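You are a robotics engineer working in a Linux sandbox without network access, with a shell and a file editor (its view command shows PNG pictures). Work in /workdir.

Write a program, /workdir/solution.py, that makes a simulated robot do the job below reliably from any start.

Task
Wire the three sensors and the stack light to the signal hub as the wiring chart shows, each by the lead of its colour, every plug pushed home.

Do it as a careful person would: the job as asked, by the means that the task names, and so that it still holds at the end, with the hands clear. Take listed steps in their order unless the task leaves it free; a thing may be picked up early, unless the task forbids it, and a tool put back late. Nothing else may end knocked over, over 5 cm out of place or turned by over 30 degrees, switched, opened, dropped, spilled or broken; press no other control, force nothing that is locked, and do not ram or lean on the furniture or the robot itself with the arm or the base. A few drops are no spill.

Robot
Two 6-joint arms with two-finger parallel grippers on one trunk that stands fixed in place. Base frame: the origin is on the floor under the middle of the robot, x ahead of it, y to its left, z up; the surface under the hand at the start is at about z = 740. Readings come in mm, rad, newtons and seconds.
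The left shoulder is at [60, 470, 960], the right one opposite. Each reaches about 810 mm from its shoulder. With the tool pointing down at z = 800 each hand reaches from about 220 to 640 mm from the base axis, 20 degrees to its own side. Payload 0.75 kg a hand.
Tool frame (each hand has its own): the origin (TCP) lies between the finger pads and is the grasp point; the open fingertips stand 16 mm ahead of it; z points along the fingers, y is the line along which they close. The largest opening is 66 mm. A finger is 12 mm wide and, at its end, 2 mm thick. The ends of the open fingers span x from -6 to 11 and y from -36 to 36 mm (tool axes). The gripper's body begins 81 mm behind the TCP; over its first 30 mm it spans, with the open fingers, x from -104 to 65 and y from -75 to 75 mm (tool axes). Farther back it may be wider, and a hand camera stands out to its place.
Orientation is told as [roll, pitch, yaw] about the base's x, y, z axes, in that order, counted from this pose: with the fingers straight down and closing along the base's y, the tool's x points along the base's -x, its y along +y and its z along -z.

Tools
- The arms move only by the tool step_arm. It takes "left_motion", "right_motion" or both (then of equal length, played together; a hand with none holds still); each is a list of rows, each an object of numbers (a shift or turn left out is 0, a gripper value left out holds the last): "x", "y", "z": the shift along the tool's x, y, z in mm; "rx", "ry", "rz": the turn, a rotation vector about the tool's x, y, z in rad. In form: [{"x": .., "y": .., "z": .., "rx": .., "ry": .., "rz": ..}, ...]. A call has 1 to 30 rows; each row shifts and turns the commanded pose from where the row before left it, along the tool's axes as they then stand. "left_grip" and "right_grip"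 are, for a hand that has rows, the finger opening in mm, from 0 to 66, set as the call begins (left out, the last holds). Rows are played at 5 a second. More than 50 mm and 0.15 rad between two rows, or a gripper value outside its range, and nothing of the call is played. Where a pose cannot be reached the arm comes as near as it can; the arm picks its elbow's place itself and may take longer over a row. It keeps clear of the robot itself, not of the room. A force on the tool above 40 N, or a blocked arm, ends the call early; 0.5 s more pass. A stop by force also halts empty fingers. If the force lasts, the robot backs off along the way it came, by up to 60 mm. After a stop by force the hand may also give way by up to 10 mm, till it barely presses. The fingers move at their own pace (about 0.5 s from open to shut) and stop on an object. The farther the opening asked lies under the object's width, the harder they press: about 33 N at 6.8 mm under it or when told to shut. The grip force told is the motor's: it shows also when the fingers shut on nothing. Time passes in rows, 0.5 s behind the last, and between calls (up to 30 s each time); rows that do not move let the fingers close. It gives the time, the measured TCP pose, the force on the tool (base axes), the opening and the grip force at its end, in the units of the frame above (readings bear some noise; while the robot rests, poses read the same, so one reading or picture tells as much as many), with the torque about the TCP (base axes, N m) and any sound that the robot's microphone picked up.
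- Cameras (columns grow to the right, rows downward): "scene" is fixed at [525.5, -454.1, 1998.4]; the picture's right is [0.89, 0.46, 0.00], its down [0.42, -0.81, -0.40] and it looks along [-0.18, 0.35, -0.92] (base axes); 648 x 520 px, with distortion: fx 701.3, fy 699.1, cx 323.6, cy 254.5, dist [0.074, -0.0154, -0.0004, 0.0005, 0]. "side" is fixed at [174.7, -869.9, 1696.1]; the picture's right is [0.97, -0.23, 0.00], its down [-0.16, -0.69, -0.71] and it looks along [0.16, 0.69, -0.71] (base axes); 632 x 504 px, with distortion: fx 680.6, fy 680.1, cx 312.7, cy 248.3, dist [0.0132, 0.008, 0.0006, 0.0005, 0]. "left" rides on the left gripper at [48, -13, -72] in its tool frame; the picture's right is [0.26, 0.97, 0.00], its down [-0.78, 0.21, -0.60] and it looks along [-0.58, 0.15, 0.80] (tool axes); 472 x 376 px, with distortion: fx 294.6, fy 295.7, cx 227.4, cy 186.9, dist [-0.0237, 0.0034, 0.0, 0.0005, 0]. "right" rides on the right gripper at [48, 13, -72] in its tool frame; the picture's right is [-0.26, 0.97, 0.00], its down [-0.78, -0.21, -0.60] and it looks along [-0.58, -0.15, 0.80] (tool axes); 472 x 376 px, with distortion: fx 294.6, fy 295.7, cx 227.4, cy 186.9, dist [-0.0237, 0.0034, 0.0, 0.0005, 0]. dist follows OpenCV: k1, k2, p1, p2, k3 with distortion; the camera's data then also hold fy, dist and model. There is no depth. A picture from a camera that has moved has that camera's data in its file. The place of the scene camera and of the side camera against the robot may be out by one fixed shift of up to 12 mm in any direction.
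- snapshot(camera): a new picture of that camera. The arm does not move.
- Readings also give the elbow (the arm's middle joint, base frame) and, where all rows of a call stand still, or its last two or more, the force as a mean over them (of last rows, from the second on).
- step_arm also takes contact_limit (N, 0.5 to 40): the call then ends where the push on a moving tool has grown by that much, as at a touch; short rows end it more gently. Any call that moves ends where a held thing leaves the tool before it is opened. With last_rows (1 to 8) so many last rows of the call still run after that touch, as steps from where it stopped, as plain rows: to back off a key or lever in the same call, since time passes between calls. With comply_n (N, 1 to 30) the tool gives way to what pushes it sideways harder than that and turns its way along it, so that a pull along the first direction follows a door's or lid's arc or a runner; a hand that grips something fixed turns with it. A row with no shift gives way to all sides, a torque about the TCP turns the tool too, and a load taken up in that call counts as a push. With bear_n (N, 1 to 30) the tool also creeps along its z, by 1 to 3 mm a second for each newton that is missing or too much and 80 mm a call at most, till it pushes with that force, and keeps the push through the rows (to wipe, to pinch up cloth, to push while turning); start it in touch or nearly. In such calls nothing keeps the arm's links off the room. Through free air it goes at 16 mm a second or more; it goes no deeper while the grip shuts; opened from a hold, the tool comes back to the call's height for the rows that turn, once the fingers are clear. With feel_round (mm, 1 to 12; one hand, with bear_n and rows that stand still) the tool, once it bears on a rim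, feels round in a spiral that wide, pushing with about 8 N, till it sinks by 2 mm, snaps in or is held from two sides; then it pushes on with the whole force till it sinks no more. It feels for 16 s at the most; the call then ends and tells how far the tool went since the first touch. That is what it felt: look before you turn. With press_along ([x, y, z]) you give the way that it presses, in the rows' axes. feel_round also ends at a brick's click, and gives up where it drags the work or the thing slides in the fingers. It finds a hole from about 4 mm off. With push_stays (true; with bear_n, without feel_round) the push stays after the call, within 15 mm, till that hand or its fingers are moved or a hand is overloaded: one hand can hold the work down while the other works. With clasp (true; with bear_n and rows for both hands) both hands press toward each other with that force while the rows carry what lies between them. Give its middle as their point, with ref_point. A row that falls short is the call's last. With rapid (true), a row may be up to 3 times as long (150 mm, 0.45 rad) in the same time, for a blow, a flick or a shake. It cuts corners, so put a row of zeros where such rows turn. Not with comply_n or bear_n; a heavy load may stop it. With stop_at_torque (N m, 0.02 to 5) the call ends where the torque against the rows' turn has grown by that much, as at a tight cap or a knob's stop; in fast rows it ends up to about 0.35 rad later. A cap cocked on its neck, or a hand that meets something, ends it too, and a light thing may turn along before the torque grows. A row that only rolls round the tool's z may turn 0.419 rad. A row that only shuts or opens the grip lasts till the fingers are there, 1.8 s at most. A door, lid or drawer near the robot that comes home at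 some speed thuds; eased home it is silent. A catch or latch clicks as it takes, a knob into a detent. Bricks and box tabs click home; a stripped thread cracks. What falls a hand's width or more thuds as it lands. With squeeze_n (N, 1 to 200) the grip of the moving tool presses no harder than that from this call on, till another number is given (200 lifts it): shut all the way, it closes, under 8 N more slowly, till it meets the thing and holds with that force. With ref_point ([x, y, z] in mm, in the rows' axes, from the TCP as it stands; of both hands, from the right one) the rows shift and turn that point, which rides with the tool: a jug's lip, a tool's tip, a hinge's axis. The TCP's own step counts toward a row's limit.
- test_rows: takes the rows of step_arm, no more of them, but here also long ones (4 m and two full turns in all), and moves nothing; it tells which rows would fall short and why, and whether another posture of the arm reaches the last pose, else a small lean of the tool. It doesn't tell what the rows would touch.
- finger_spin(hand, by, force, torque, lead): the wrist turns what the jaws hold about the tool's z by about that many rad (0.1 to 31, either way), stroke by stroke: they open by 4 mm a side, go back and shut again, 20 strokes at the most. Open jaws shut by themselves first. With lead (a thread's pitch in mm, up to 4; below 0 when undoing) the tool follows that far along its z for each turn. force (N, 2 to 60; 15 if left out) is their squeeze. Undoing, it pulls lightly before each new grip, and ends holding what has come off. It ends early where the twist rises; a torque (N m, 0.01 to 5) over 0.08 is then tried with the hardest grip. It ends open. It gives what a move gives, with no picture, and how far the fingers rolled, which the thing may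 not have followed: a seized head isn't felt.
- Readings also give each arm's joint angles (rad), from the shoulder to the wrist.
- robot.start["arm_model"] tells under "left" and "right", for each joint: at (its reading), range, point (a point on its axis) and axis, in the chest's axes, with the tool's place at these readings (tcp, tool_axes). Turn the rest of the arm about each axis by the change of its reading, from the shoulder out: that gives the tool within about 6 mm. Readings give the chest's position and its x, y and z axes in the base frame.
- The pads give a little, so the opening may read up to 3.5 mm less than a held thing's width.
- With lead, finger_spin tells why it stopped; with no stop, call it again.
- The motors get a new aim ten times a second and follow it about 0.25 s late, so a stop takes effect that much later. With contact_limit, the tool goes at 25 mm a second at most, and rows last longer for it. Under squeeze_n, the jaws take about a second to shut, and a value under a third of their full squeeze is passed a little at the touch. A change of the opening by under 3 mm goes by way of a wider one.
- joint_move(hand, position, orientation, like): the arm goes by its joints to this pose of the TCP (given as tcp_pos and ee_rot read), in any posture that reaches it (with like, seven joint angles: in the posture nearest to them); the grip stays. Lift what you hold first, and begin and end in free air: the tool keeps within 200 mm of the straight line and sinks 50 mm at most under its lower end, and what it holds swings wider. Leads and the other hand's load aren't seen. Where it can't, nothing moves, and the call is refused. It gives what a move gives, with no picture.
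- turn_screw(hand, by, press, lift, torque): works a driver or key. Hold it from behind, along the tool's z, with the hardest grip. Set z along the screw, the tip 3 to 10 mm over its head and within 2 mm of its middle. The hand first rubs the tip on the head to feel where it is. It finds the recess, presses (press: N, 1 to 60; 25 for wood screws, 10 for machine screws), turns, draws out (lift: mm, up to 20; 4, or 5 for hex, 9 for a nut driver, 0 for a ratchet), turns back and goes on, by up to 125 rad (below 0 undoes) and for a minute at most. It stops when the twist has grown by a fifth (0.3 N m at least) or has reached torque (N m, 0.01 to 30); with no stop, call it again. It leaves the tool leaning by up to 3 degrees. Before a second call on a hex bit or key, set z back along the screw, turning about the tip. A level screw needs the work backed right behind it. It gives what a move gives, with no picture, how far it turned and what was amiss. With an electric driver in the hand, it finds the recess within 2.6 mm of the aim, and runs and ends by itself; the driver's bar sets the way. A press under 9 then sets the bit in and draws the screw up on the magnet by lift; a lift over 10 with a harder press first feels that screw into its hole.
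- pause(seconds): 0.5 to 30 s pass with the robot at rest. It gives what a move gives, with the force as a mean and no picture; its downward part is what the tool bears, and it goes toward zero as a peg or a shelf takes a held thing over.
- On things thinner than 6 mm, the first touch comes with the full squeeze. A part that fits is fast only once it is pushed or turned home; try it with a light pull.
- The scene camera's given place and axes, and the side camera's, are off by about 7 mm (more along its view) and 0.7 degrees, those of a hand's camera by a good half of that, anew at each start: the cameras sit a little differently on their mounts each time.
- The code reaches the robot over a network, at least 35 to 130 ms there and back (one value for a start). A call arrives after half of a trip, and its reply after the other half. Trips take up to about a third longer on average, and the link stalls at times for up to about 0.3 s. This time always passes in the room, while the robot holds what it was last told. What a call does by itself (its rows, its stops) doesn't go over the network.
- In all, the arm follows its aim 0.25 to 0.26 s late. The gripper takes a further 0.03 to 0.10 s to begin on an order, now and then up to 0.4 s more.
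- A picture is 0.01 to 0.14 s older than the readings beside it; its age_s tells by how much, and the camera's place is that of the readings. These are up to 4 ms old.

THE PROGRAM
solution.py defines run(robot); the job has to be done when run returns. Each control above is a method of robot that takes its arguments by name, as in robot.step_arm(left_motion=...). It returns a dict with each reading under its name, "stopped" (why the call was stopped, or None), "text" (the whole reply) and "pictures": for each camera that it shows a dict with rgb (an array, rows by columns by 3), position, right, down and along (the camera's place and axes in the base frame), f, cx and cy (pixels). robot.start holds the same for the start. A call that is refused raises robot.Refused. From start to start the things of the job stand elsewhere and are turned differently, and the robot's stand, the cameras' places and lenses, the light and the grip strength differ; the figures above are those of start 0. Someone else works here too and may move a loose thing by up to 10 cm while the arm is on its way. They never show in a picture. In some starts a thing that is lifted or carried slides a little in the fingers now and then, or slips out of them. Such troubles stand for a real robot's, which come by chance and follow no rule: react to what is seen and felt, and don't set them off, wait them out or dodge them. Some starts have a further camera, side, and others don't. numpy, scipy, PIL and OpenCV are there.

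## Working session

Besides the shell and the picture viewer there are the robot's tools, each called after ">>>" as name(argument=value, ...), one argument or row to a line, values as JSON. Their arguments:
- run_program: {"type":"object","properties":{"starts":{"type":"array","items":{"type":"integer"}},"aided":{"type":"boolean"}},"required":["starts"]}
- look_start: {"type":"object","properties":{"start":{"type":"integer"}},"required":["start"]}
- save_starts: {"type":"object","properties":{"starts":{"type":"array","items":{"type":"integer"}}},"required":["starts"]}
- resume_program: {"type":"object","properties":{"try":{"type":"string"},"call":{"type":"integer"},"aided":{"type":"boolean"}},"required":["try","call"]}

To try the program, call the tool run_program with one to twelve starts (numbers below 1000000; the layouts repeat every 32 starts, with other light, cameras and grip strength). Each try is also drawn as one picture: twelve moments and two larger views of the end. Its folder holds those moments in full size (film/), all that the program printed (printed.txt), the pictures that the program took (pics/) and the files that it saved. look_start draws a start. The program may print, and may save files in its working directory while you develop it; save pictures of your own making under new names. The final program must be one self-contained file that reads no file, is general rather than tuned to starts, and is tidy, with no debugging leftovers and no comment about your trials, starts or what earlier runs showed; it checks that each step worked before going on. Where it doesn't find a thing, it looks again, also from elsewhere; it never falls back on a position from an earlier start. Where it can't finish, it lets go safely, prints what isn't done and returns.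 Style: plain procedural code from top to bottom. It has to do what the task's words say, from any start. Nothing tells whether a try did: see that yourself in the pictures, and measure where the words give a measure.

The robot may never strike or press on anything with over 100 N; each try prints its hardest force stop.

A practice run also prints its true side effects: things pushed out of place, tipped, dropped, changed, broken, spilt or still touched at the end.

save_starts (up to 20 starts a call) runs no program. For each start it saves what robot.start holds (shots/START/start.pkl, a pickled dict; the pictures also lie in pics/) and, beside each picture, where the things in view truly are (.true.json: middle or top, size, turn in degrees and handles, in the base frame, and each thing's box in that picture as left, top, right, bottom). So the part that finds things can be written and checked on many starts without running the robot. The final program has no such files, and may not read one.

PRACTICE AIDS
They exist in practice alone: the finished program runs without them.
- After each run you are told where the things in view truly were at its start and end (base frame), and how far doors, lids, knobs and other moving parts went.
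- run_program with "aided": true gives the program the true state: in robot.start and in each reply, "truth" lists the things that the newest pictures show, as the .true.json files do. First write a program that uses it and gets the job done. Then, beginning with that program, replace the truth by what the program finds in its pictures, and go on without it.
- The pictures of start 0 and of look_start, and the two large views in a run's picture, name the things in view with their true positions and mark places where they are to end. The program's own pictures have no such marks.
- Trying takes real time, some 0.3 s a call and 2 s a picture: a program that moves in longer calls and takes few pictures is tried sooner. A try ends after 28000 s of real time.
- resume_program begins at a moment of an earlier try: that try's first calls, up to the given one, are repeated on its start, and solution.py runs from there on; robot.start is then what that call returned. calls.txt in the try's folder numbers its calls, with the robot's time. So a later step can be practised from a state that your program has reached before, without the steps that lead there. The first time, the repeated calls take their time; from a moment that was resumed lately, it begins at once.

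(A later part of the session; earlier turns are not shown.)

View /workdir/runs/017_start432/film.png

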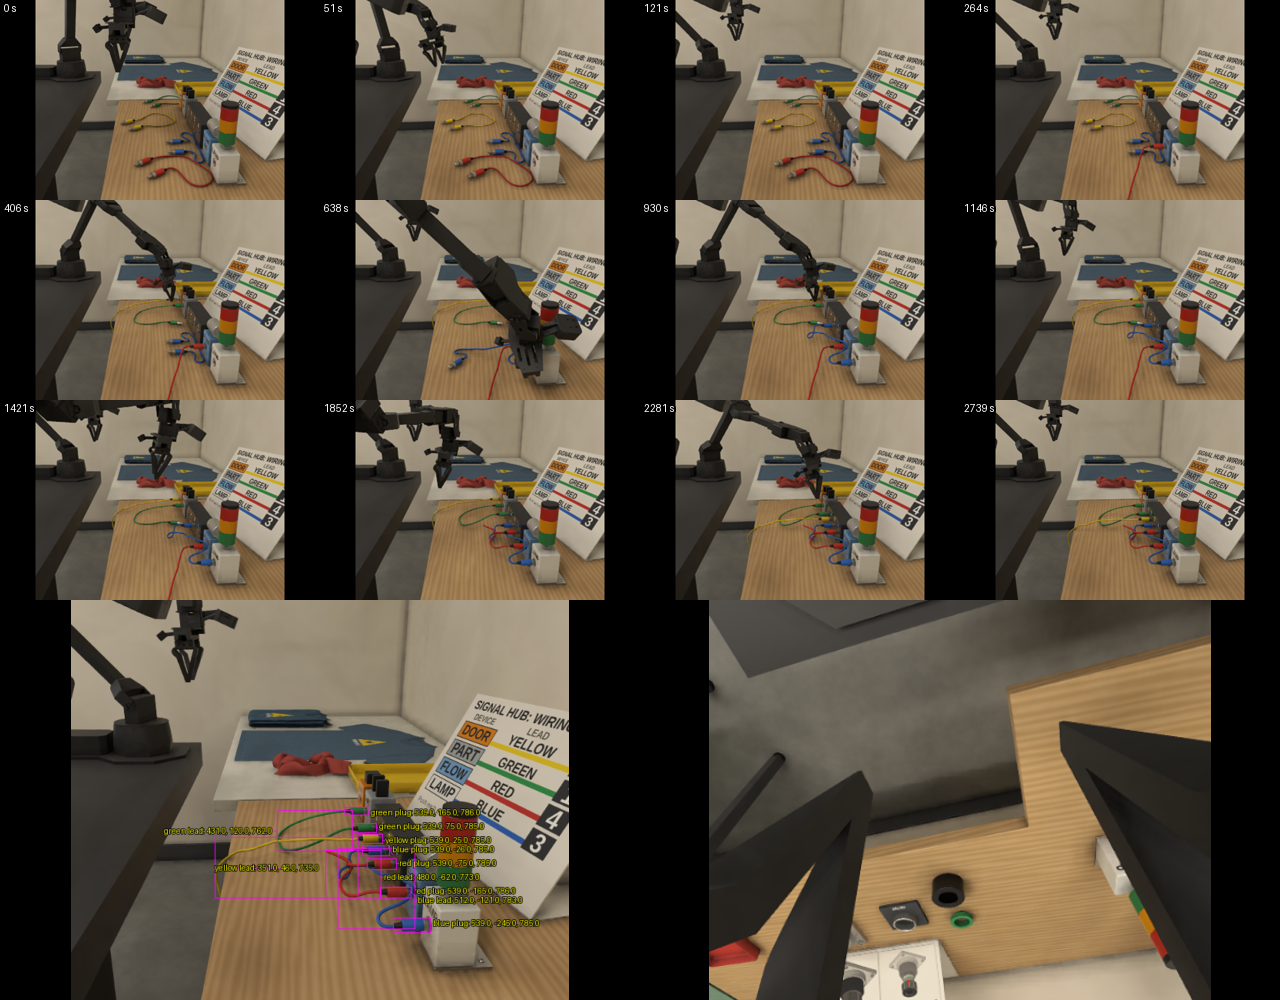

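View /workdir/v/a.png

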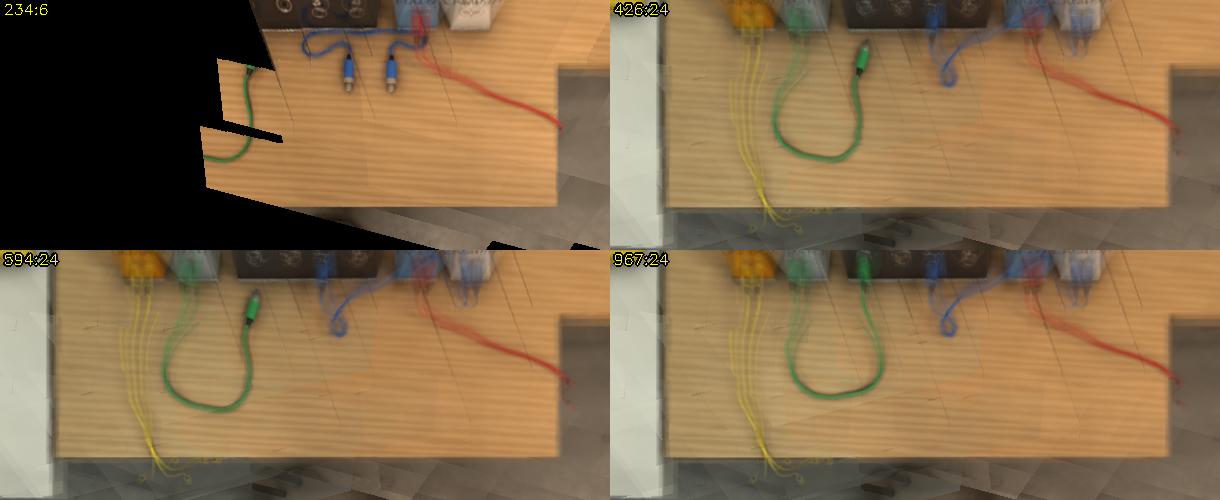

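```bash
cd /workdir && ls && wc -l src/*.py && cat src/0*.py src/10_motion.py src/50_plan.py
```

```text
ba0.pkl
ba0.py
cam.py
dev
kin.py
lg.sh
lib.py
mk.sh
mont.py
pics
runs
shots
solution.py
src
src_014
start0
t1.py
t2.py
t3.py
t4.py
t5.py
t6.py
t7.py
t8.py
t9.py
t_cal.py
t_fing.py
t_ih.py
t_ih2.py
t_ins.py
t_lay.py
t_lib.py
t_off.py
t_pl.py
t_pl2.py
t_pu.py
t_re.py
t_re2.py
t_show.py
t_tr.py
t_w.py
v
  319 src/10_motion.py
  112 src/20_calib.py
   61 src/30_row.py
  156 src/40_plugs.py
   71 src/45_chart.py
  206 src/50_plan.py
   65 src/55_survey.py
  275 src/60_job.py
 1265 total
"""Wire three sensors and a stack light to the signal hub, as the wiring chart shows.

Lengths are in mm. A hand's pose is [x, y, z, yaw, tilt, roll] with the angles in degrees: yaw is the heading of a
held plug, tilt leans the fingertips that way, and roll turns the hand about that heading.
"""
from itertools import permutations, product

import cv2
import numpy as np
from scipy import ndimage, sparse
from scipy.optimize import least_squares
from scipy.sparse.linalg import spsolve
from scipy.spatial.transform import Rotation

HANDS = ("left", "right")
SIDE = {"left": 1, "right": -1}
TABLE = 740.0
UP = np.array([0.0, 0.0, 1.0])
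TOOL_DOWN = np.diag([-1.0, 1.0, -1.0])
JOINTS = [0, 1, 3, 4, 5, 6]
LAG = np.array([[-3, -30, -4, -5, -7, -4], [3, 10, 13, 4, 4, 4]]) * 1e-3   # command less angle as a joint falls or rises
STIFFNESS = np.array([150, 265, 450, 80, 136, 20.0])                        # of the joints, N m per rad
FINGER = np.array([[8.3, 0, 16], [-1.4, 0, 16], [8.3, 1.9, 16], [-1.4, 1.9, 16], [16.6, 19.8, -25], [-28.5, 7.6, -60],
                   [23, 7, -41], [23, 28, -41], [15, 8, -57], [20, 70, -50]])      # a shut finger's corners, tool frame

arms = {}       # per hand: kinematic model, calibration, last readings and last command


# ---------------------------------------------------------------- kinematics

def unit(v):
    return v / np.maximum(np.linalg.norm(v, axis=-1, keepdims=True), 1e-12)


def turn(vector):
    return cv2.Rodrigues(np.asarray(vector, float))[0]


def turn_of(matrix):
    return Rotation.from_matrix(matrix).as_rotvec()


def wrap(degrees):
    return (degrees + 180) % 360 - 180


def yaw_of(direction):
    return np.degrees(np.arctan2(direction[1], direction[0]))


def heading(degrees):
    return np.array([np.cos(np.radians(degrees)), np.sin(np.radians(degrees)), 0.0])


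def tool_axes(pose):
    yaw, tilt, roll = np.radians(pose[3:])
    return turn([0, 0, yaw]) @ turn([roll, 0, 0]) @ turn([0, -tilt, 0]) @ TOOL_DOWN


def forward(hand, q):
    """The tool's place and axes, and each joint's axis and point, at joint angles q."""
    arm = arms[hand]
    axes, shift, joint_axes, joint_points = np.eye(3), np.zeros(3), [], []
    for axis, point, angle in zip(arm["axis"], arm["point"], q - arm["at"]):
        joint_axes.append(axes @ axis)
        joint_points.append(axes @ point + shift)
        step = turn(axis * angle)
        shift = shift + axes @ (point - step @ point)
        axes = axes @ step
    return axes @ arm["tcp"] + shift, axes @ arm["tool"], np.array(joint_axes), np.array(joint_points)


def inverse(hand, place, axes, q):
    """Joint angles near q for a tool place and axes, or None where the arm does not reach."""
    for _ in range(40):
        now, now_axes, joint_axes, joint_points = forward(hand, q)
        error = np.r_[place - now, 200 * cv2.Rodrigues(axes @ now_axes.T)[0].ravel()]
        if np.abs(error).max() < 0.02:
            return q
        jacobian = np.c_[np.cross(joint_axes, now - joint_points), 200 * joint_axes].T
        step = np.linalg.solve(jacobian.T @ jacobian + 4 * np.eye(6), jacobian.T @ error)
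        q = q + step * min(1, 0.4 / np.abs(step).max())
    return None


def joints_for(hand, pose, near=None):
    """The joint readings at which the hand truly has this pose, or None if it is out of range."""
    arm = arms[hand]
    if near is None:
        reach = pose[:3] - arm["point"][1]
        swing = -SIDE[hand] * np.arctan2(reach[1], reach[0])
        near = np.array([swing, 0.4, 1.6, 0, 1.1, swing + SIDE[hand] * np.radians(pose[3])])
    q = inverse(hand, np.asarray(pose[:3], float), tool_axes(pose), near + arm["offset"])
    if q is None:
        return None
    q = q - arm["offset"]
    return q if np.all(q > arm["range"][:, 0] + 0.04) and np.all(q < arm["range"][:, 1] - 0.04) and q[4] > 0.2 else None


def easy(hand, pose):
    """Whether the hand reaches a pose with room to spare in the elbow and the wrist."""
    q = joints_for(hand, pose)
    return q is not None and q[2] > 0.5 and q[4] > 0.26 and abs(q[5]) < 2.87


def tool_now(hand):
    """The true place and axes of the tool."""
    return forward(hand, arms[hand]["q"] + arms[hand]["offset"])[:2]


def pose_now(hand):
    place, axes = tool_now(hand)
    yaw, roll, pitch = Rotation.from_matrix(axes @ TOOL_DOWN).as_euler("ZXY", degrees=True)
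    q = arms[hand]["q"]
    about = SIDE[hand] * np.degrees(q[5] + q[3] * np.cos(q[4]) - q[0])
    return np.r_[place, about + wrap(yaw - about), -pitch, roll]


def take_readings(reply):
    for hand, arm in arms.items():
        axes = Rotation.from_euler("xyz", reply[hand + "_ee_rot"]).as_matrix() @ TOOL_DOWN
        rough = np.array(reply[hand + "_joint angles"])[JOINTS]
        fine = inverse(hand, np.array(reply[hand + "_tcp_pos"]), axes, rough)
        arm["q"] = fine if fine is not None and np.abs(fine - rough).max() < 0.01 else rough
        arm["gap"] = reply[hand + "_finger_gap"]
        arm["force"] = np.array(reply[hand + "_ft_force"])


def set_up_arms(start):
    chest, chest_axes = np.array(start["chest position"]), np.array(start["chest axes"]).T
    for hand in HANDS:
        model = start["arm_model"][hand]
        arms[hand] = {
            "at": np.array(model["at"])[JOINTS], "range": np.array(model["range"])[JOINTS],
            "axis": unit(np.array(model["axis"])[JOINTS] @ chest_axes.T),
            "point": np.array(model["point"])[JOINTS] @ chest_axes.T + chest,
            "tcp": chest_axes @ model["tcp"] + chest,
            "tool": turn(turn_of(chest_axes @ np.array(model["tool_axes"]).T)),
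            "offset": np.zeros(6), "mount_error": np.zeros(6), "lag": LAG.copy()}
    take_readings(start)
    for hand, arm in arms.items():
        place, axes = forward(hand, arm["q"])[:2]
        picture = start["pictures"][hand]
        arm["mount"] = axes.T @ (picture["position"] - place), axes.T @ picture_axes(picture)
        arm["command"] = arm["q"].copy()


# ---------------------------------------------------------------- moving

def play(robot, hand, commands, grip=None, **options):
    """Send a run of joint commands as rows. Returns the last reply."""
    arm = arms[hand]
    steps = [arm["command"]]
    for q in commands:
        before, after = forward(hand, steps[-1]), forward(hand, q)
        size = max(np.linalg.norm(after[0] - before[0]) / 45, np.linalg.norm(turn_of(before[1].T @ after[1])) / 0.135)
        steps += list(np.linspace(steps[-1], q, int(size) + 2)[1:])
    if grip is not None:
        options[hand + "_grip"] = float(grip)
    for first in range(0, len(steps) - 1, 30):
        frames = [forward(hand, q)[:2] for q in steps[first:first + 31]]
        rows = [dict(zip(("x", "y", "z", "rx", "ry", "rz"), map(float, [*(a.T @ (end - p)), *turn_of(a.T @ b)])))
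                for (p, a), (end, b) in zip(frames, frames[1:])]
        reply = robot.step_arm(**{hand + "_motion": rows}, **options)
        take_readings(reply)
        arm["command"] = arm["q"].copy() if reply["stopped"] else steps[first + len(rows)]
        if reply["stopped"]:
            break
    return reply


def with_lag(hand, path):
    """Commands that lead each joint by its friction lag, so that the arm follows the joint path."""
    arm = arms[hand]
    at, lead, commands = arm["q"].copy(), np.clip(arm["command"] - arm["q"], *arm["lag"]), []
    for q in path:
        moving = np.abs(q - at) > 0.001
        lead = np.where(moving, np.where(q > at, arm["lag"][1], arm["lag"][0]), lead)
        at = np.where(moving, q, at)
        commands.append(at + lead)
    return commands


def joint_path(hand, poses, step=35):
    """Joint readings along straight stretches through the poses, or None if one is out of range."""
    here, q, path = pose_now(hand), arms[hand]["q"], []
    for pose in poses:
        change = np.asarray(pose, float) - here
        count = int(max(np.linalg.norm(change[:3]) / step, np.linalg.norm(change[3:]) / (step / 5))) + 1
        for share in np.arange(1, count + 1) / count:
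            q = joints_for(hand, here + share * change, q)
            if q is None:
                return None
            path.append(q)
        here = here + change
    return path


def move(robot, hand, *poses, grip=None, step=35, **options):
    """Go through the poses in free air, learning the joints' lag.
    Returns True when there, False if stopped on the way, and None if the way is out of range."""
    arm, path = arms[hand], joint_path(hand, poses, step)
    if path is None:
        return None
    before, commands = arm["q"], with_lag(hand, path)
    reply = play(robot, hand, commands + commands[-1:] * 2, grip, **options)
    if reply["stopped"]:
        return False
    asked = path[-1] - [before, *path][max(0, len(path) - 4)]
    short = np.clip(path[-1] - arm["q"], -0.012, 0.012) * (np.abs(asked) > 0.0015)
    middle = np.clip(arm["lag"].mean(0) + 0.45 * short, LAG[0] - 0.02, LAG[1] + 0.02)
    width = np.clip(np.ptp(arm["lag"], axis=0) + 0.3 * short * np.sign(asked), *np.outer([0.4, 2], np.ptp(LAG, axis=0)))
    arm["lag"] = middle + np.outer([-0.5, 0.5], width)
    return True


def push_lead(hand, q, force):
    """What the joint commands need in addition for the tool to push with a force."""
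    place, _, joint_axes, joint_points = forward(hand, q + arms[hand]["offset"])
    return np.cross(joint_axes, place - joint_points) @ force / 1000 / STIFFNESS


def set_grip(robot, hand, opening, rows=3, **options):
    return play(robot, hand, [arms[hand]["command"]] * rows, opening, **options)


# ---------------------------------------------------------------- cameras

def picture_axes(picture):
    return turn(turn_of(np.array([picture["right"], picture["down"], picture["along"]]).T))


def look(robot, camera):
    """A new picture, undistorted, with the joint readings that belong to it."""
    return as_view(camera, robot.snapshot(camera=camera)["pictures"][camera])


def as_view(camera, picture):
    lens = np.array([[picture["f"], 0, picture["cx"]], [0, picture.get("fy", picture["f"]), picture["cy"]], [0, 0, 1]])
    height, width = picture["rgb"].shape[:2]
    maps = cv2.initUndistortRectifyMap(lens, np.array(picture.get("dist", np.zeros(5)), float), None, lens,
                                       (width, height), cv2.CV_32FC1)
    view = {"camera": camera, "lens": lens, "place": np.array(picture["position"], float), "axes": picture_axes(picture),
            "rgb": cv2.remap(np.ascontiguousarray(picture["rgb"]), *maps, cv2.INTER_CUBIC, borderMode=cv2.BORDER_REPLICATE)}
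    if camera in arms:
        arm = arms[camera]
        axes = view["axes"] @ arm["mount"][1].T
        q = inverse(camera, view["place"] - axes @ arm["mount"][0], axes, arm["q"])
        view.update(q=arm["q"] if q is None else q, gap=arm["gap"])
        place_view(view)
    return view


def true_mount(hand, error=None):
    """The hand camera's place and axes in the tool frame."""
    error = arms[hand]["mount_error"] if error is None else error
    return arms[hand]["mount"][0] + error[:3], turn(error[3:]) @ arms[hand]["mount"][1]


def place_view(view):
    hand = view["camera"]
    place, axes = forward(hand, view["q"] + arms[hand]["offset"])[:2]
    mount = true_mount(hand)
    view.update(tool=(place, axes), place=place + axes @ mount[0], axes=axes @ mount[1])


def project(view, points):
    local = (np.asarray(points, float) - view["place"]) @ view["axes"]
    pixels = local[..., :2] / np.maximum(local[..., 2:], 1e-3)
    return pixels * np.diag(view["lens"])[:2] + view["lens"][:2, 2]


def rays(view, pixels):
    flat = (np.asarray(pixels, float) - view["lens"][:2, 2]) / np.diag(view["lens"])[:2]
    return unit(np.concatenate([flat, np.ones_like(flat[..., :1])], -1) @ view["axes"].T)


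def sample(image, pixels, outside=0.0):
    """Image values at the pixels, interpolated."""
    flat = np.clip(pixels, -1e4, 1e4).reshape(-1, 2).astype(np.float32)
    padded = np.resize(flat, (-(-len(flat) // 1024) * 1024, 2)).reshape(-1, 1024, 2)
    values = cv2.remap(np.asarray(image, np.float32), padded, None, cv2.INTER_LINEAR, borderValue=(outside,) * 3)
    return values.reshape(-1, *image.shape[2:])[:len(flat)].reshape(pixels.shape[:-1] + image.shape[2:])


def in_sight(view):
    """The pixels of a view that the hand's own fingers leave free."""
    if "free" not in view:
        free = np.ones(view["rgb"].shape[:2], np.uint8)
        if "tool" in view:
            place, axes = view["tool"]
            for side in (-1, 1):
                corners = (FINGER + [0, view["gap"] / 2, 0]) * [1, side, 1]
                cv2.fillConvexPoly(free, cv2.convexHull(project(view, place + corners @ axes.T).round().astype(np.int32)), 0)
        view["free"] = cv2.erode(free, np.ones((3, 3))) > 0
    return view["free"]


def on_plane(view, image, corner, across, down, size):
    """What a view shows on a grid in space, and how much that counts: nothing where hidden, more where near."""
    to_pixels = view["lens"] @ view["axes"].T @ np.array([across, down, corner - view["place"]]).T
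    depth = (to_pixels[2, 0] * np.arange(size[0]) + to_pixels[2, 1] * np.arange(size[1])[:, None] + to_pixels[2, 2])
    values, free = (cv2.warpPerspective(np.asarray(source, np.float32), to_pixels, size, flags=cv2.INTER_LINEAR | cv2.WARP_INVERSE_MAP)
                    for source in (image, in_sight(view)))
    return values, np.float32((free > 0.99) & (depth > 30)) * np.float32(200 / np.maximum(depth, 100)) ** 3


def blend(views, image_of, *grid):
    """The weighted mean of several views on a grid in space, NaN where none sees it."""
    layers = [on_plane(view, image_of(view), *grid) for view in views]
    weights = sum(weight for _, weight in layers)
    total = sum((values.T * weight.T).T for values, weight in layers)
    return (total.T / np.where(weights > 0, weights, np.nan).T).T


def grey_of(view):
    if "grey" not in view:
        view["grey"] = view["rgb"].astype(np.float32).mean(2)
    return view["grey"]


# ---------------------------------------------------------------- keeping clear

OPENING = 26.0          # of the fingers, on their way to a plug
PARKED = [200, 430, 1030, 0, 0, 0]
PLATE = 178.0, 840.0    # how far forward and how high the robot's base plate reaches, with a margin
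rig = {}                # the row of boxes: origin on the table, axes, yaw, sockets, the lamp's socket, filled sockets


def block(low, high):
    """Points that fill a box."""
    return np.stack(np.meshgrid(*[np.linspace(a, b, int((b - a) / 14) + 2) for a, b in zip(low, high)]), -1).reshape(-1, 3)


HAND_BODY = np.vstack([block([-27, -78, -115], [27, 78, -65]), block([-108, -28, -152], [-27, 28, -95]),
                       block([27, -35, -115], [68, 35, -58]), block([-38, -38, -270], [38, 38, -115])])
BETWEEN_FINGERS = np.stack(np.meshgrid(np.arange(-3, 12, 2.5), np.arange(-17.5, 18, 2.5), np.arange(-40, 15, 3)), -1).reshape(-1, 3)


def hand_points(gap):
    """Points on the hand, tool frame."""
    shares = np.linspace(0, 1, 9)[:, None, None]
    finger = (1 - shares) * FINGER[:4] + shares * np.array([[23, 7, -57], [-28, 8, -57], [23, 30, -57], [-28, 25, -57]])
    finger = finger.reshape(-1, 3) + [0, gap / 2, 0]
    return np.vstack([finger, finger * [1, -1, 1], HAND_BODY])


def obstacles():
    """Boxes to keep out of, as lowest and highest corners in the rig's axes."""
    lamp = SOCKETS[rig["lamp"]]
    boxes = [[0, -277, 0, 65, 277, 82], [5, lamp - 22, 0, 50, lamp + 22, 212], [105, -450, 0, 450, 450, 275]]
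    boxes += [[6, SOCKETS[k] - 32, 0, 55, SOCKETS[k] + 32, 122] for k in DEVICES]
    boxes += [[-48, SOCKETS[k] - 8, 37, 0, SOCKETS[k] + 8, 53] for k in rig["filled"]]
    return np.array(boxes, float).reshape(-1, 2, 3)


def clearance(pose, points):
    """How far points on a hand at this pose stay from the rig and the base plate, and the hand's body from the table."""
    places = pose[:3] + points @ tool_axes(pose).T
    local, boxes = in_rig(places), obstacles()
    outside = np.maximum(boxes[:, None, 0] - local, local - boxes[:, None, 1]).max(2)
    return min(outside.min(), (places[:, ::2] - PLATE).max(1).min(), local[points[:, 2] < -50, 2].min() - 15)


def way_is_clear(poses, points):
    least = min(0.5, clearance(poses[0], points) - 1)
    for start, end in zip(poses, poses[1:]):
        count = int(max(np.linalg.norm((end - start)[:3]) / 12, np.linalg.norm((end - start)[3:]) / 5)) + 2
        if any(clearance(pose, points) < least for pose in np.linspace(start, end, count)[1:]):
            return False
    return True


def pose_for(place, grip_point, yaw, tilt, roll=0.0):
    """The pose that brings a point of the tool frame to a place."""
    pose = np.r_[place, yaw, tilt, roll]
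    pose[:3] -= tool_axes(pose) @ grip_point
    return pose


def shifted(pose, shift):
    return pose + np.r_[shift, 0, 0, 0]


def drawn_back(pose, distance):
    return shifted(pose, -distance * tool_axes(pose)[:, 2])


def in_rig(place):
    return (place - rig["origin"]) @ rig["axes"]


def on_rig(inward, left, up):
    return rig["origin"] + rig["axes"] @ [inward, left, up]


def within_reach(hand, pose):
    """The nearest pose to a high one that the hand reaches: lower, or more to its own side."""
    for lower, aside in sorted(((a, b) for a in range(0, 160, 25) for b in range(0, 260, 25)), key=lambda c: c[0] ** 2 + 2 * c[1] ** 2):
        near = shifted(pose, [0, SIDE[hand] * aside, -lower])
        if joints_for(hand, shifted(near, [5, -8 * SIDE[hand], 10])) is not None:
            return near
    return pose


def travel(robot, hand, goal, height=120, **options):
    """Go to a pose over the leads and round the rig. Returns whether the hand got there."""
    here, arm = pose_now(hand), arms[hand]
    points = hand_points(max(arm["gap"], options.get("grip", 0)))
    if arm.get("plug"):
        points = np.vstack([points, arm["plug"]["place"] + np.outer([-BOOT, HALF_BODY, TIP + 8], arm["plug"]["along"])])
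    for rise, back in ((0, 0), (40, 0), (0, 50), (40, 50), (90, 0), (90, 60), (150, 0), (150, 80), (90, 140)):
        over = [shifted(pose, max(0, rig["origin"][2] + height + rise - pose[2]) * UP - back * rig["axes"][:, 0]) for pose in (here, goal)]
        for corners in (over, [within_reach(hand, over[0]), within_reach(hand, (over[0] + over[1]) / 2), within_reach(hand, over[1])]):
            if way_is_clear([here, *corners, goal], points):
                there = move(robot, hand, *corners, goal, **options)
                if there is not None:
                    return there
    return False


def park(robot, hand):
    """Take a hand out of the way, to its own side."""
    pose = mirrored(hand, PARKED)
    if np.linalg.norm(tool_now(hand)[0] - pose[:3]) < 60 or travel(robot, hand, pose):
        return True
    for _ in range(8):
        if in_rig(tool_now(hand)[0])[2] < 240:
            move(robot, hand, shifted(pose_now(hand), [0, 15 * SIDE[hand], 30]))
    return travel(robot, hand, pose) or in_rig(tool_now(hand)[0])[2] > 220 and not play(robot, hand, [joints_for(hand, pose)])["stopped"]


def make_room_for(robot, hand):
    return park(robot, HANDS[hand == "left"])


def hand_for(socket):
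    return "left" if SOCKETS[socket] > 0 else "right"


def grip_point(tilt, roll=0.0):
    """Where a plug's axis crosses the pads when the fingertips stand just over the table, tool frame."""
    tilt, roll = np.radians([abs(tilt), abs(roll)])
    return np.array([3.5, 0, 16 - ((6.5 - 7 * np.sin(roll)) / np.cos(roll) - 4.8 * np.sin(tilt)) / np.cos(tilt)])


def grasp_pose(hand, plug, lean, grip_at, skew, roll):
    """The pose that takes a plug so far from its middle, with the hand leaning along it, turned askew and rolled by
    some degrees, and the room that it leaves. None if there is no such pose."""
    tilt, points = lean + np.degrees(np.arcsin(plug["along"][2])), hand_points(OPENING)
    pose = pose_for(plug["place"] + grip_at * plug["along"], grip_point(tilt, roll), yaw_of(plug["along"]) + skew, tilt, roll)
    room = clearance(pose, points)
    if room > 2:
        room = min(room, *(clearance(drawn_back(pose, distance), points) for distance in (30, 80)))
    for turned in (pose, pose - [0, 0, 0, SIDE[hand] * 360, 0, 0]) if room > 2 else []:
        if abs(turned[3]) < 250 and easy(hand, turned) and easy(hand, drawn_back(turned, 80)):
            return turned, room
    return None


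def entry_pose(hand, held, socket):
    """The pose that puts a held plug's tip at a socket's mouth, or None if the hand cannot push it home."""
    inward, tilt = rig["axes"][:, 0], np.degrees(np.arctan2(held["along"][2], -held["along"][0]))
    for roll in np.outer([0, 15, 30, 40, 50], [1, -1]).ravel()[1:] * -np.sign(SOCKETS[socket]):
        pose = pose_for(rig["sockets"][socket], held["place"] + TIP * held["along"], rig["yaw"], tilt, roll)
        ends = shifted(pose, -45 * inward), shifted(pose, (PIN + 1) * inward)
        if all(clearance(p, hand_points(OPENING)) > 1.5 and joints_for(hand, p) is not None for p in ends):
            return pose
    return None


def in_hand(plug, place, axes):
    return {"place": axes.T @ (plug["place"] - place), "along": axes.T @ plug["along"]}


def cable_in_the_way(views, colour, plug, pose):
    """At how many points between and under the open fingers all views show a lead, other than the plug itself."""
    points, count = pose[:3] + BETWEEN_FINGERS @ tool_axes(pose).T, 0
    for other in PURITY:
        agreed, seen = np.ones(len(points)), np.zeros(len(points))
        for view in views:
            pixels = project(view, points)
            free = sample(in_sight(view), pixels) > 0.99
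            if other == colour:
                sight = unit(points - view["place"])
                body = plug["place"] + np.outer([-12, -6, 0, 6, 12], plug["along"]) - view["place"]
                free &= (np.linalg.norm(np.cross(sight[:, None], body), axis=2).min(1) > 10.5) & (np.abs(BETWEEN_FINGERS[:, 1]) > 9)
            agreed = np.where(free, np.minimum(agreed, sample(tint_of(view, other), pixels)), agreed)
            seen += free
        count += ((agreed > 0.4) & (seen >= 2)).sum()
    return count


def plan_grasp(views, colour, plugs, socket, tried):
    """The best way to take one of the plugs: if possible clear of cables, so that it can go into the socket,
    and unlike the ways already tried."""
    choices = HANDS, (15, 22, 8, 30, 0, -10, -20, -30), (-3, 3, -7), (0, 7, -7, 14, -14), (0, 10, -10, 18, -18)
    ways = [(abs(lean - 15) / 4 + abs(grip_at + 3) / 2 + abs(skew) / 3 + abs(roll) / 2 + 4 * rank + 6 * (hand != hand_for(socket)),
             hand, plug, lean, grip_at, skew, roll)
            for rank, plug in enumerate(sorted(plugs, key=lambda plug: abs(in_rig(plug["place"])[1])))
            for hand, lean, grip_at, skew, roll in product(*choices) if not (skew and roll)]
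    best = None
    for cost, hand, plug, *way in sorted(ways, key=lambda way: way[0]):
        if best and cost >= best["cost"]:
            break
        found = grasp_pose(hand, plug, *way)
        if found:
            pose, room = found
            cost += max(0, 6 - room) * 1.5 + min(cable_in_the_way(views, colour, plug, pose) / 1.5, 60)
            cost += sum(12 / (1 + np.linalg.norm(pose - plan["pose"]) / 15) for plan in tried if plan["hand"] == hand)
            if not best or cost < best["cost"]:
                cost += 25 * (entry_pose(hand, in_hand(plug, pose[:3], tool_axes(pose)), socket) is None)
            if not best or cost < best["cost"]:
                best = {"hand": hand, "plug": plug, "pose": pose, "cost": cost}
    return best


def plan_unplugging(socket):
    """How to take hold of the plug in a socket, or None."""
    plug, along = seated_plug(socket), np.array([-np.cos(np.radians(15)), 0, np.sin(np.radians(15))])
    for hand in sorted(HANDS, key=lambda hand: hand != hand_for(socket)):
        mouth = entry_pose(hand, {"place": grip_point(15) + 3 * along, "along": along}, socket)
        if mouth is not None:
            return {"hand": hand, "plug": plug, "pose": shifted(mouth, PIN * plug["along"])}
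    return Nonecat: 'src/0*.py': No such file or directory
```

```bash
cd /workdir && cat src/60_job.py
```

```text
# ---------------------------------------------------------------- handling one plug

NEAR = [(-230, 300), (-230, 180), (-230, 60), (-130, 60), (-130, 180), (-130, 300)]     # where the left hand looks from,
FAR = [(-130, 420), (-230, 420), (-310, 330), (-310, 130), (-230, -40), (-130, -40)]    # inward and left of the rig
RESTS = [110, 290, 200, 150, -150, -200, -285, -110]    # per socket, how far left a lead's free end is laid
REST_SHIFTS = [(0, 0), (20, -45), (-15, 30), (30, 20), (-20, -70)]      # inward and outward, for laying it anew
HANG, HANGS_BEHIND = 380, 70    # how high a lead is lifted to hang straight, and how far behind the hand it then hangs
AIMS = [(0, 0.4), (0, 0.4), (0, 1.6), (1.3, 0.4), (-1.3, 0.4), (0, -0.9), (0, 2.8), (0, 0.4)]      # left of a socket and over it


def look_over(robot, hand, spots):
    """Views of the table from above some spots, given for the left hand."""
    views = []
    for inward, left in spots if make_room_for(robot, hand) else []:
        pose = within_reach(hand, np.r_[on_rig(inward, SIDE[hand] * left, 240), rig["yaw"], -8, 0])
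        if travel(robot, hand, pose, grip=66) or park(robot, hand) and travel(robot, hand, pose, grip=66):
            views.append(look(robot, hand))
    return views


def search(robot, colour, count, first):
    """Look over the table until so many loose plugs of a colour are seen. Returns them, and the views."""
    views, plugs = [], []
    for hand, spots in product((first, HANDS[first == "left"]), (NEAR, FAR)):
        views += look_over(robot, hand, spots)
        plugs = loose_plugs(views, colour)[:count] if views else []
        if len(plugs) == count:
            break
    return plugs, views


def holds_plug(hand):
    return 10 < arms[hand]["gap"] < 15.5


def held_plug(robot, hand, colour):
    """Look at the plug between the fingers and note how it sits. Returns it in the tool frame, or None if it is gone."""
    arm, view = arms[hand], look(robot, hand)
    place, axes = view["tool"]
    taken = place + axes @ arm["taken"]["place"], axes @ arm["taken"]["along"]
    plug = max((fit_plug([view], colour, *taken, np.array([4, 1, 0.5, 0.03, 0.4, 2]), 4, np.array([slid, 0, 0, 0, pitch, 0]))
                for slid, pitch in ((0, 0), (0, -0.3), (0, 0.3), (5, 0), (-5, 0))), key=lambda plug: plug["fit"])
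    if plug["fit"] < 0.55 or not holds_plug(hand):
        return None
    held = in_hand(plug, place, axes)
    arm["plug"] = {"place": held["place"] * [1, 0.5, 1], "along": unit(held["along"] * [1, 0.3, 1])}
    return arm["plug"]


def close_on(robot, colour, plan):
    """Go down to a plug, following it with the camera, and shut the fingers. Returns whether they hold it."""
    hand, plug, pose, arm = plan["hand"], plan["plug"], plan["pose"], arms[plan["hand"]]
    planned = in_hand(plug, pose[:3], tool_axes(pose))["place"]
    if not make_room_for(robot, hand) or not travel(robot, hand, drawn_back(pose, 80), grip=OPENING):
        return False
    for distance in (25, 0):
        seen = fit_plug([look(robot, hand)], colour, plug["place"], plug["along"], np.array([3, 3, 1.5, 0.2, 0.07, 1]))
        pose = pose_for(seen["place"], planned, pose[3] + wrap(yaw_of(seen["along"]) - yaw_of(plug["along"])), *pose[4:])
        plug = seen
        if plug["fit"] < 0.55 or clearance(pose, hand_points(OPENING)) < -1:
            return False
        if not move(robot, hand, drawn_back(pose, distance + 8), drawn_back(pose, distance), step=10):
            return False
    if np.linalg.norm(tool_now(hand)[0] - pose[:3]) > 1.5:
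        move(robot, hand, pose)
    set_grip(robot, hand, 0, 5)
    held = in_hand(plug, *tool_now(hand))
    arm["plug"] = arm["taken"] = {"place": held["place"] * [1, 0, 1], "along": unit(held["along"] * [1, 0, 1])}
    if not holds_plug(hand):
        let_go(robot, hand)
    return arm["plug"] is not None


def let_go(robot, hand):
    set_grip(robot, hand, OPENING)
    arms[hand]["plug"] = None
    move(robot, hand, drawn_back(pose_now(hand), 35), step=15)


def pick_up(robot, colour, plan):
    """Take a loose plug. Returns whether the hand holds it."""
    hand = plan["hand"]
    if not close_on(robot, colour, plan):
        return False
    pose = pose_now(hand)
    move(robot, hand, shifted(pose, 25 * UP))
    if held_plug(robot, hand, colour):
        return True
    move(robot, hand, shifted(pose, 3 * UP))
    let_go(robot, hand)
    return False


def put_down(robot, hand, socket):
    """Lay a held plug on the table, as nearly before a socket as the hand reaches, and open the fingers."""
    held = arms[hand]["plug"]
    tilt = np.degrees(np.arctan2(held["along"][2], -held["along"][0]))
    for aside in range(0, 500, 40):
        pose = pose_for(on_rig(-120, SOCKETS[socket] + SIDE[hand] * aside, 12), held["place"], rig["yaw"], np.clip(tilt, -10, 35))
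        if arms[hand]["gap"] < 2 or easy(hand, pose) and travel(robot, hand, pose, step=18):
            break
    let_go(robot, hand)


def lay_out(robot, hand, socket):
    """Lift the held lead till it hangs, turn its plug toward the row, and set its free end down at the socket's rest."""
    rig["laid"].append(socket)
    inward, outward = REST_SHIFTS[(rig["laid"].count(socket) - 1) % len(REST_SHIFTS)]
    spot = on_rig(max(-125, PLATE[0] + 120 - rig["origin"][0]) + inward, RESTS[socket] + np.sign(RESTS[socket]) * outward, 0)
    yaw = pose_now(hand)[3]
    yaws = np.linspace(yaw, rig["yaw"], int(abs(yaw - rig["yaw"]) / 40) + 2)[1:]
    poses = [within_reach(hand, np.r_[spot + HANGS_BEHIND * heading(yaw) + HANG * UP, yaw, 15, 0]) for yaw in yaws]
    lowered = within_reach(hand, np.r_[spot + 40 * heading(rig["yaw"]) + 230 * UP, rig["yaw"], 15, 0])
    return bool(travel(robot, hand, poses[0], step=20, contact_limit=20) and move(robot, hand, *poses[1:], lowered, step=20))


def along_socket(robot, hand, mouth, steps):
    """Drive the held plug along a socket's axis, by (depth, force) steps. Yields the depth reached and whether it clicked."""
    arm, inward = arms[hand], rig["axes"][:, 0]
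    start, end = (joints_for(hand, shifted(mouth, depth * inward), arm["q"]) for depth in (0, PIN))
    for depth, force in steps if start is not None and end is not None else []:
        lead = arm["lag"][((end > start) == (force >= 0)).astype(int), range(6)]
        q = start + (end - start) * depth / PIN
        reply = play(robot, hand, [q + lead + push_lead(hand, q, force * inward)] * 2)
        yield (tool_now(hand)[0] - mouth[:3]) @ inward, "snap" in str(reply.get("heard"))
        if reply["stopped"]:
            return


def relax(robot, hand):
    play(robot, hand, [arms[hand]["q"] + arms[hand]["lag"].mean(0)] * 2)


def push_home(robot, hand, mouth):
    """From just before a socket, push the held plug in until it clicks. Returns whether it did."""
    steps, clicked = [(2.5, 0), (6.5, 1), (11, 3), (PIN, 9), (PIN, 14), (PIN, 18), (PIN, 22), (PIN, 26), (PIN, 28)], False
    for (depth, click), least in zip(along_socket(robot, hand, mouth, steps), [-9, 2.2] + [4] * 7):
        if clicked or depth < least:
            break
        clicked = click
    relax(robot, hand)
    return clicked


def insert(robot, hand, colour, socket):
    """Bring the held plug to a socket, push it home and let go. Returns whether it is in."""
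    inward, left, _ = rig["axes"].T
    mouth = entry_pose(hand, arms[hand]["plug"], socket)
    if mouth is None or not travel(robot, hand, shifted(mouth, -36 * inward), step=18):
        return False
    for aside, up in AIMS:
        for distance in (22, 15, 8, 3):
            if distance in (22, 8):
                held = held_plug(robot, hand, colour)
                mouth = held and entry_pose(hand, held, socket)
                if mouth is None or held["along"] @ arms[hand]["taken"]["along"] < np.cos(np.radians(20)):
                    return False
                mouth = shifted(mouth, aside * left + up * UP)
            if not move(robot, hand, shifted(mouth, -distance * inward), step=2.5):
                return False
        if push_home(robot, hand, mouth):
            let_go(robot, hand)
            rig["filled"][socket] = colour
            return True
        if not pull_out(robot, hand, mouth):
            let_go(robot, hand)
            rig["filled"][socket] = colour
            return False
    return False


def pull_out(robot, hand, mouth):
    """Draw the held plug straight back from a socket. Returns whether it came."""
    steps = [(-2, -force) for force in (1, 6, 11, 16)]
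    depth = (tool_now(hand)[0] - mouth[:3]) @ rig["axes"][:, 0]
    if depth > 3 and not any(depth < 1 for depth, _ in along_socket(robot, hand, mouth, [(depth / 2, -1)] + steps)):
        relax(robot, hand)
        return False
    move(robot, hand, *(shifted(mouth, -distance * rig["axes"][:, 0]) for distance in (10, 30)), step=10)
    return True


def replug(robot, socket, lay_anew):
    """Take a plug out of its socket and push it home again, if asked with its lead laid out anew."""
    colour = rig["filled"].pop(socket)
    plan = plan_unplugging(socket)
    if plan and close_on(robot, colour, plan):
        hand = plan["hand"]
        if pull_out(robot, hand, shifted(pose_now(hand), -PIN * rig["axes"][:, 0])):
            if lay_anew:
                lay_out(robot, hand, socket)
            if not (holds_plug(hand) and insert(robot, hand, colour, socket)) and arms[hand]["plug"]:
                put_down(robot, hand, socket)
            return
        let_go(robot, hand)
    rig["filled"][socket] = colour


def plug_in(robot, colour, socket):
    """Put one of a lead's loose plugs into a socket. Returns whether that worked."""
    tried = []
    for attempt in range(6):
        seated = [k for k, other in rig["filled"].items() if other == colour]
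        plugs, views = search(robot, colour, 2 - len(seated), hand_for(socket))
        if stands_out(views, colour, socket) is not None:
            rig["filled"][socket] = colour
            break
        plan = plan_grasp(views, colour, plugs, socket, tried)
        if seated and (not plan or plan["cost"] > 45 and attempt < 4):
            replug(robot, seated[0], lay_anew=True)
        elif plan:
            tried.append(plan)
            hand = plan["hand"]
            if pick_up(robot, colour, plan):
                if not seated:
                    lay_out(robot, hand, socket)
                if not (holds_plug(hand) and insert(robot, hand, colour, socket)) and arms[hand]["plug"]:
                    put_down(robot, hand, socket)
        if socket in rig["filled"] or not plan and not seated and attempt:
            break
    return socket in rig["filled"]


# ---------------------------------------------------------------- the job

def check_seats(robot):
    """Look at all the plugs that were put in, and forget those that are gone. Returns the sockets whose plugs stand out."""
    proud = []
    for hand in HANDS:
        sockets, views = [k for k in rig["filled"] if hand_for(k) == hand], []
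        for spots in (NEAR, FAR):
            if sockets:
                views += look_over(robot, hand, spots)
                out = {k: stands_out(views, rig["filled"][k], k) for k in sockets}
                proud += [k for k in sockets if out[k] is not None and out[k] > 1.7]
                sockets = [k for k in sockets if out[k] is None]
        for k in sockets:
            del rig["filled"][k]
    return proud


def wire(robot, wiring):
    """Plug the devices in, the inner ones first, and then the hub, the top leads first. Returns what is still to do."""
    colours = sorted(wiring, key=lambda colour: abs(SOCKETS[wiring[colour][0]]))
    steps = [(colour, wiring[colour][0]) for colour in colours] + [(colour, wiring[colour][1]) for colour in colours[::-1]]
    for last_round in (False, False, False, True):
        for colour, socket in steps:
            if socket not in rig["filled"] and not last_round:
                plug_in(robot, colour, socket)
        proud = check_seats(robot)
        undone = [(colour, socket) for colour, socket in steps if socket in proud or socket not in rig["filled"]]
        if not undone or last_round:
            return undone
        for socket in proud:
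            replug(robot, socket, lay_anew=False)


def run(robot):
    set_up_arms(robot.start)
    for shift in ([0, 0, 0], [-25, 40, 30], [10, -30, 60]):
        wiring = survey(robot, shift)
        if wiring:
            break
    else:
        print("Nothing is wired: the sockets or the wiring chart could not be made out.")
        return
    undone = wire(robot, wiring)
    for hand in HANDS:
        park(robot, hand)
    for colour, socket in undone:
        print(f"Not done: the {colour} lead is not home in socket {socket + 1} from the left.")
    if not undone:
        print("All four leads are wired as the chart shows, and all eight plugs are home.")
```

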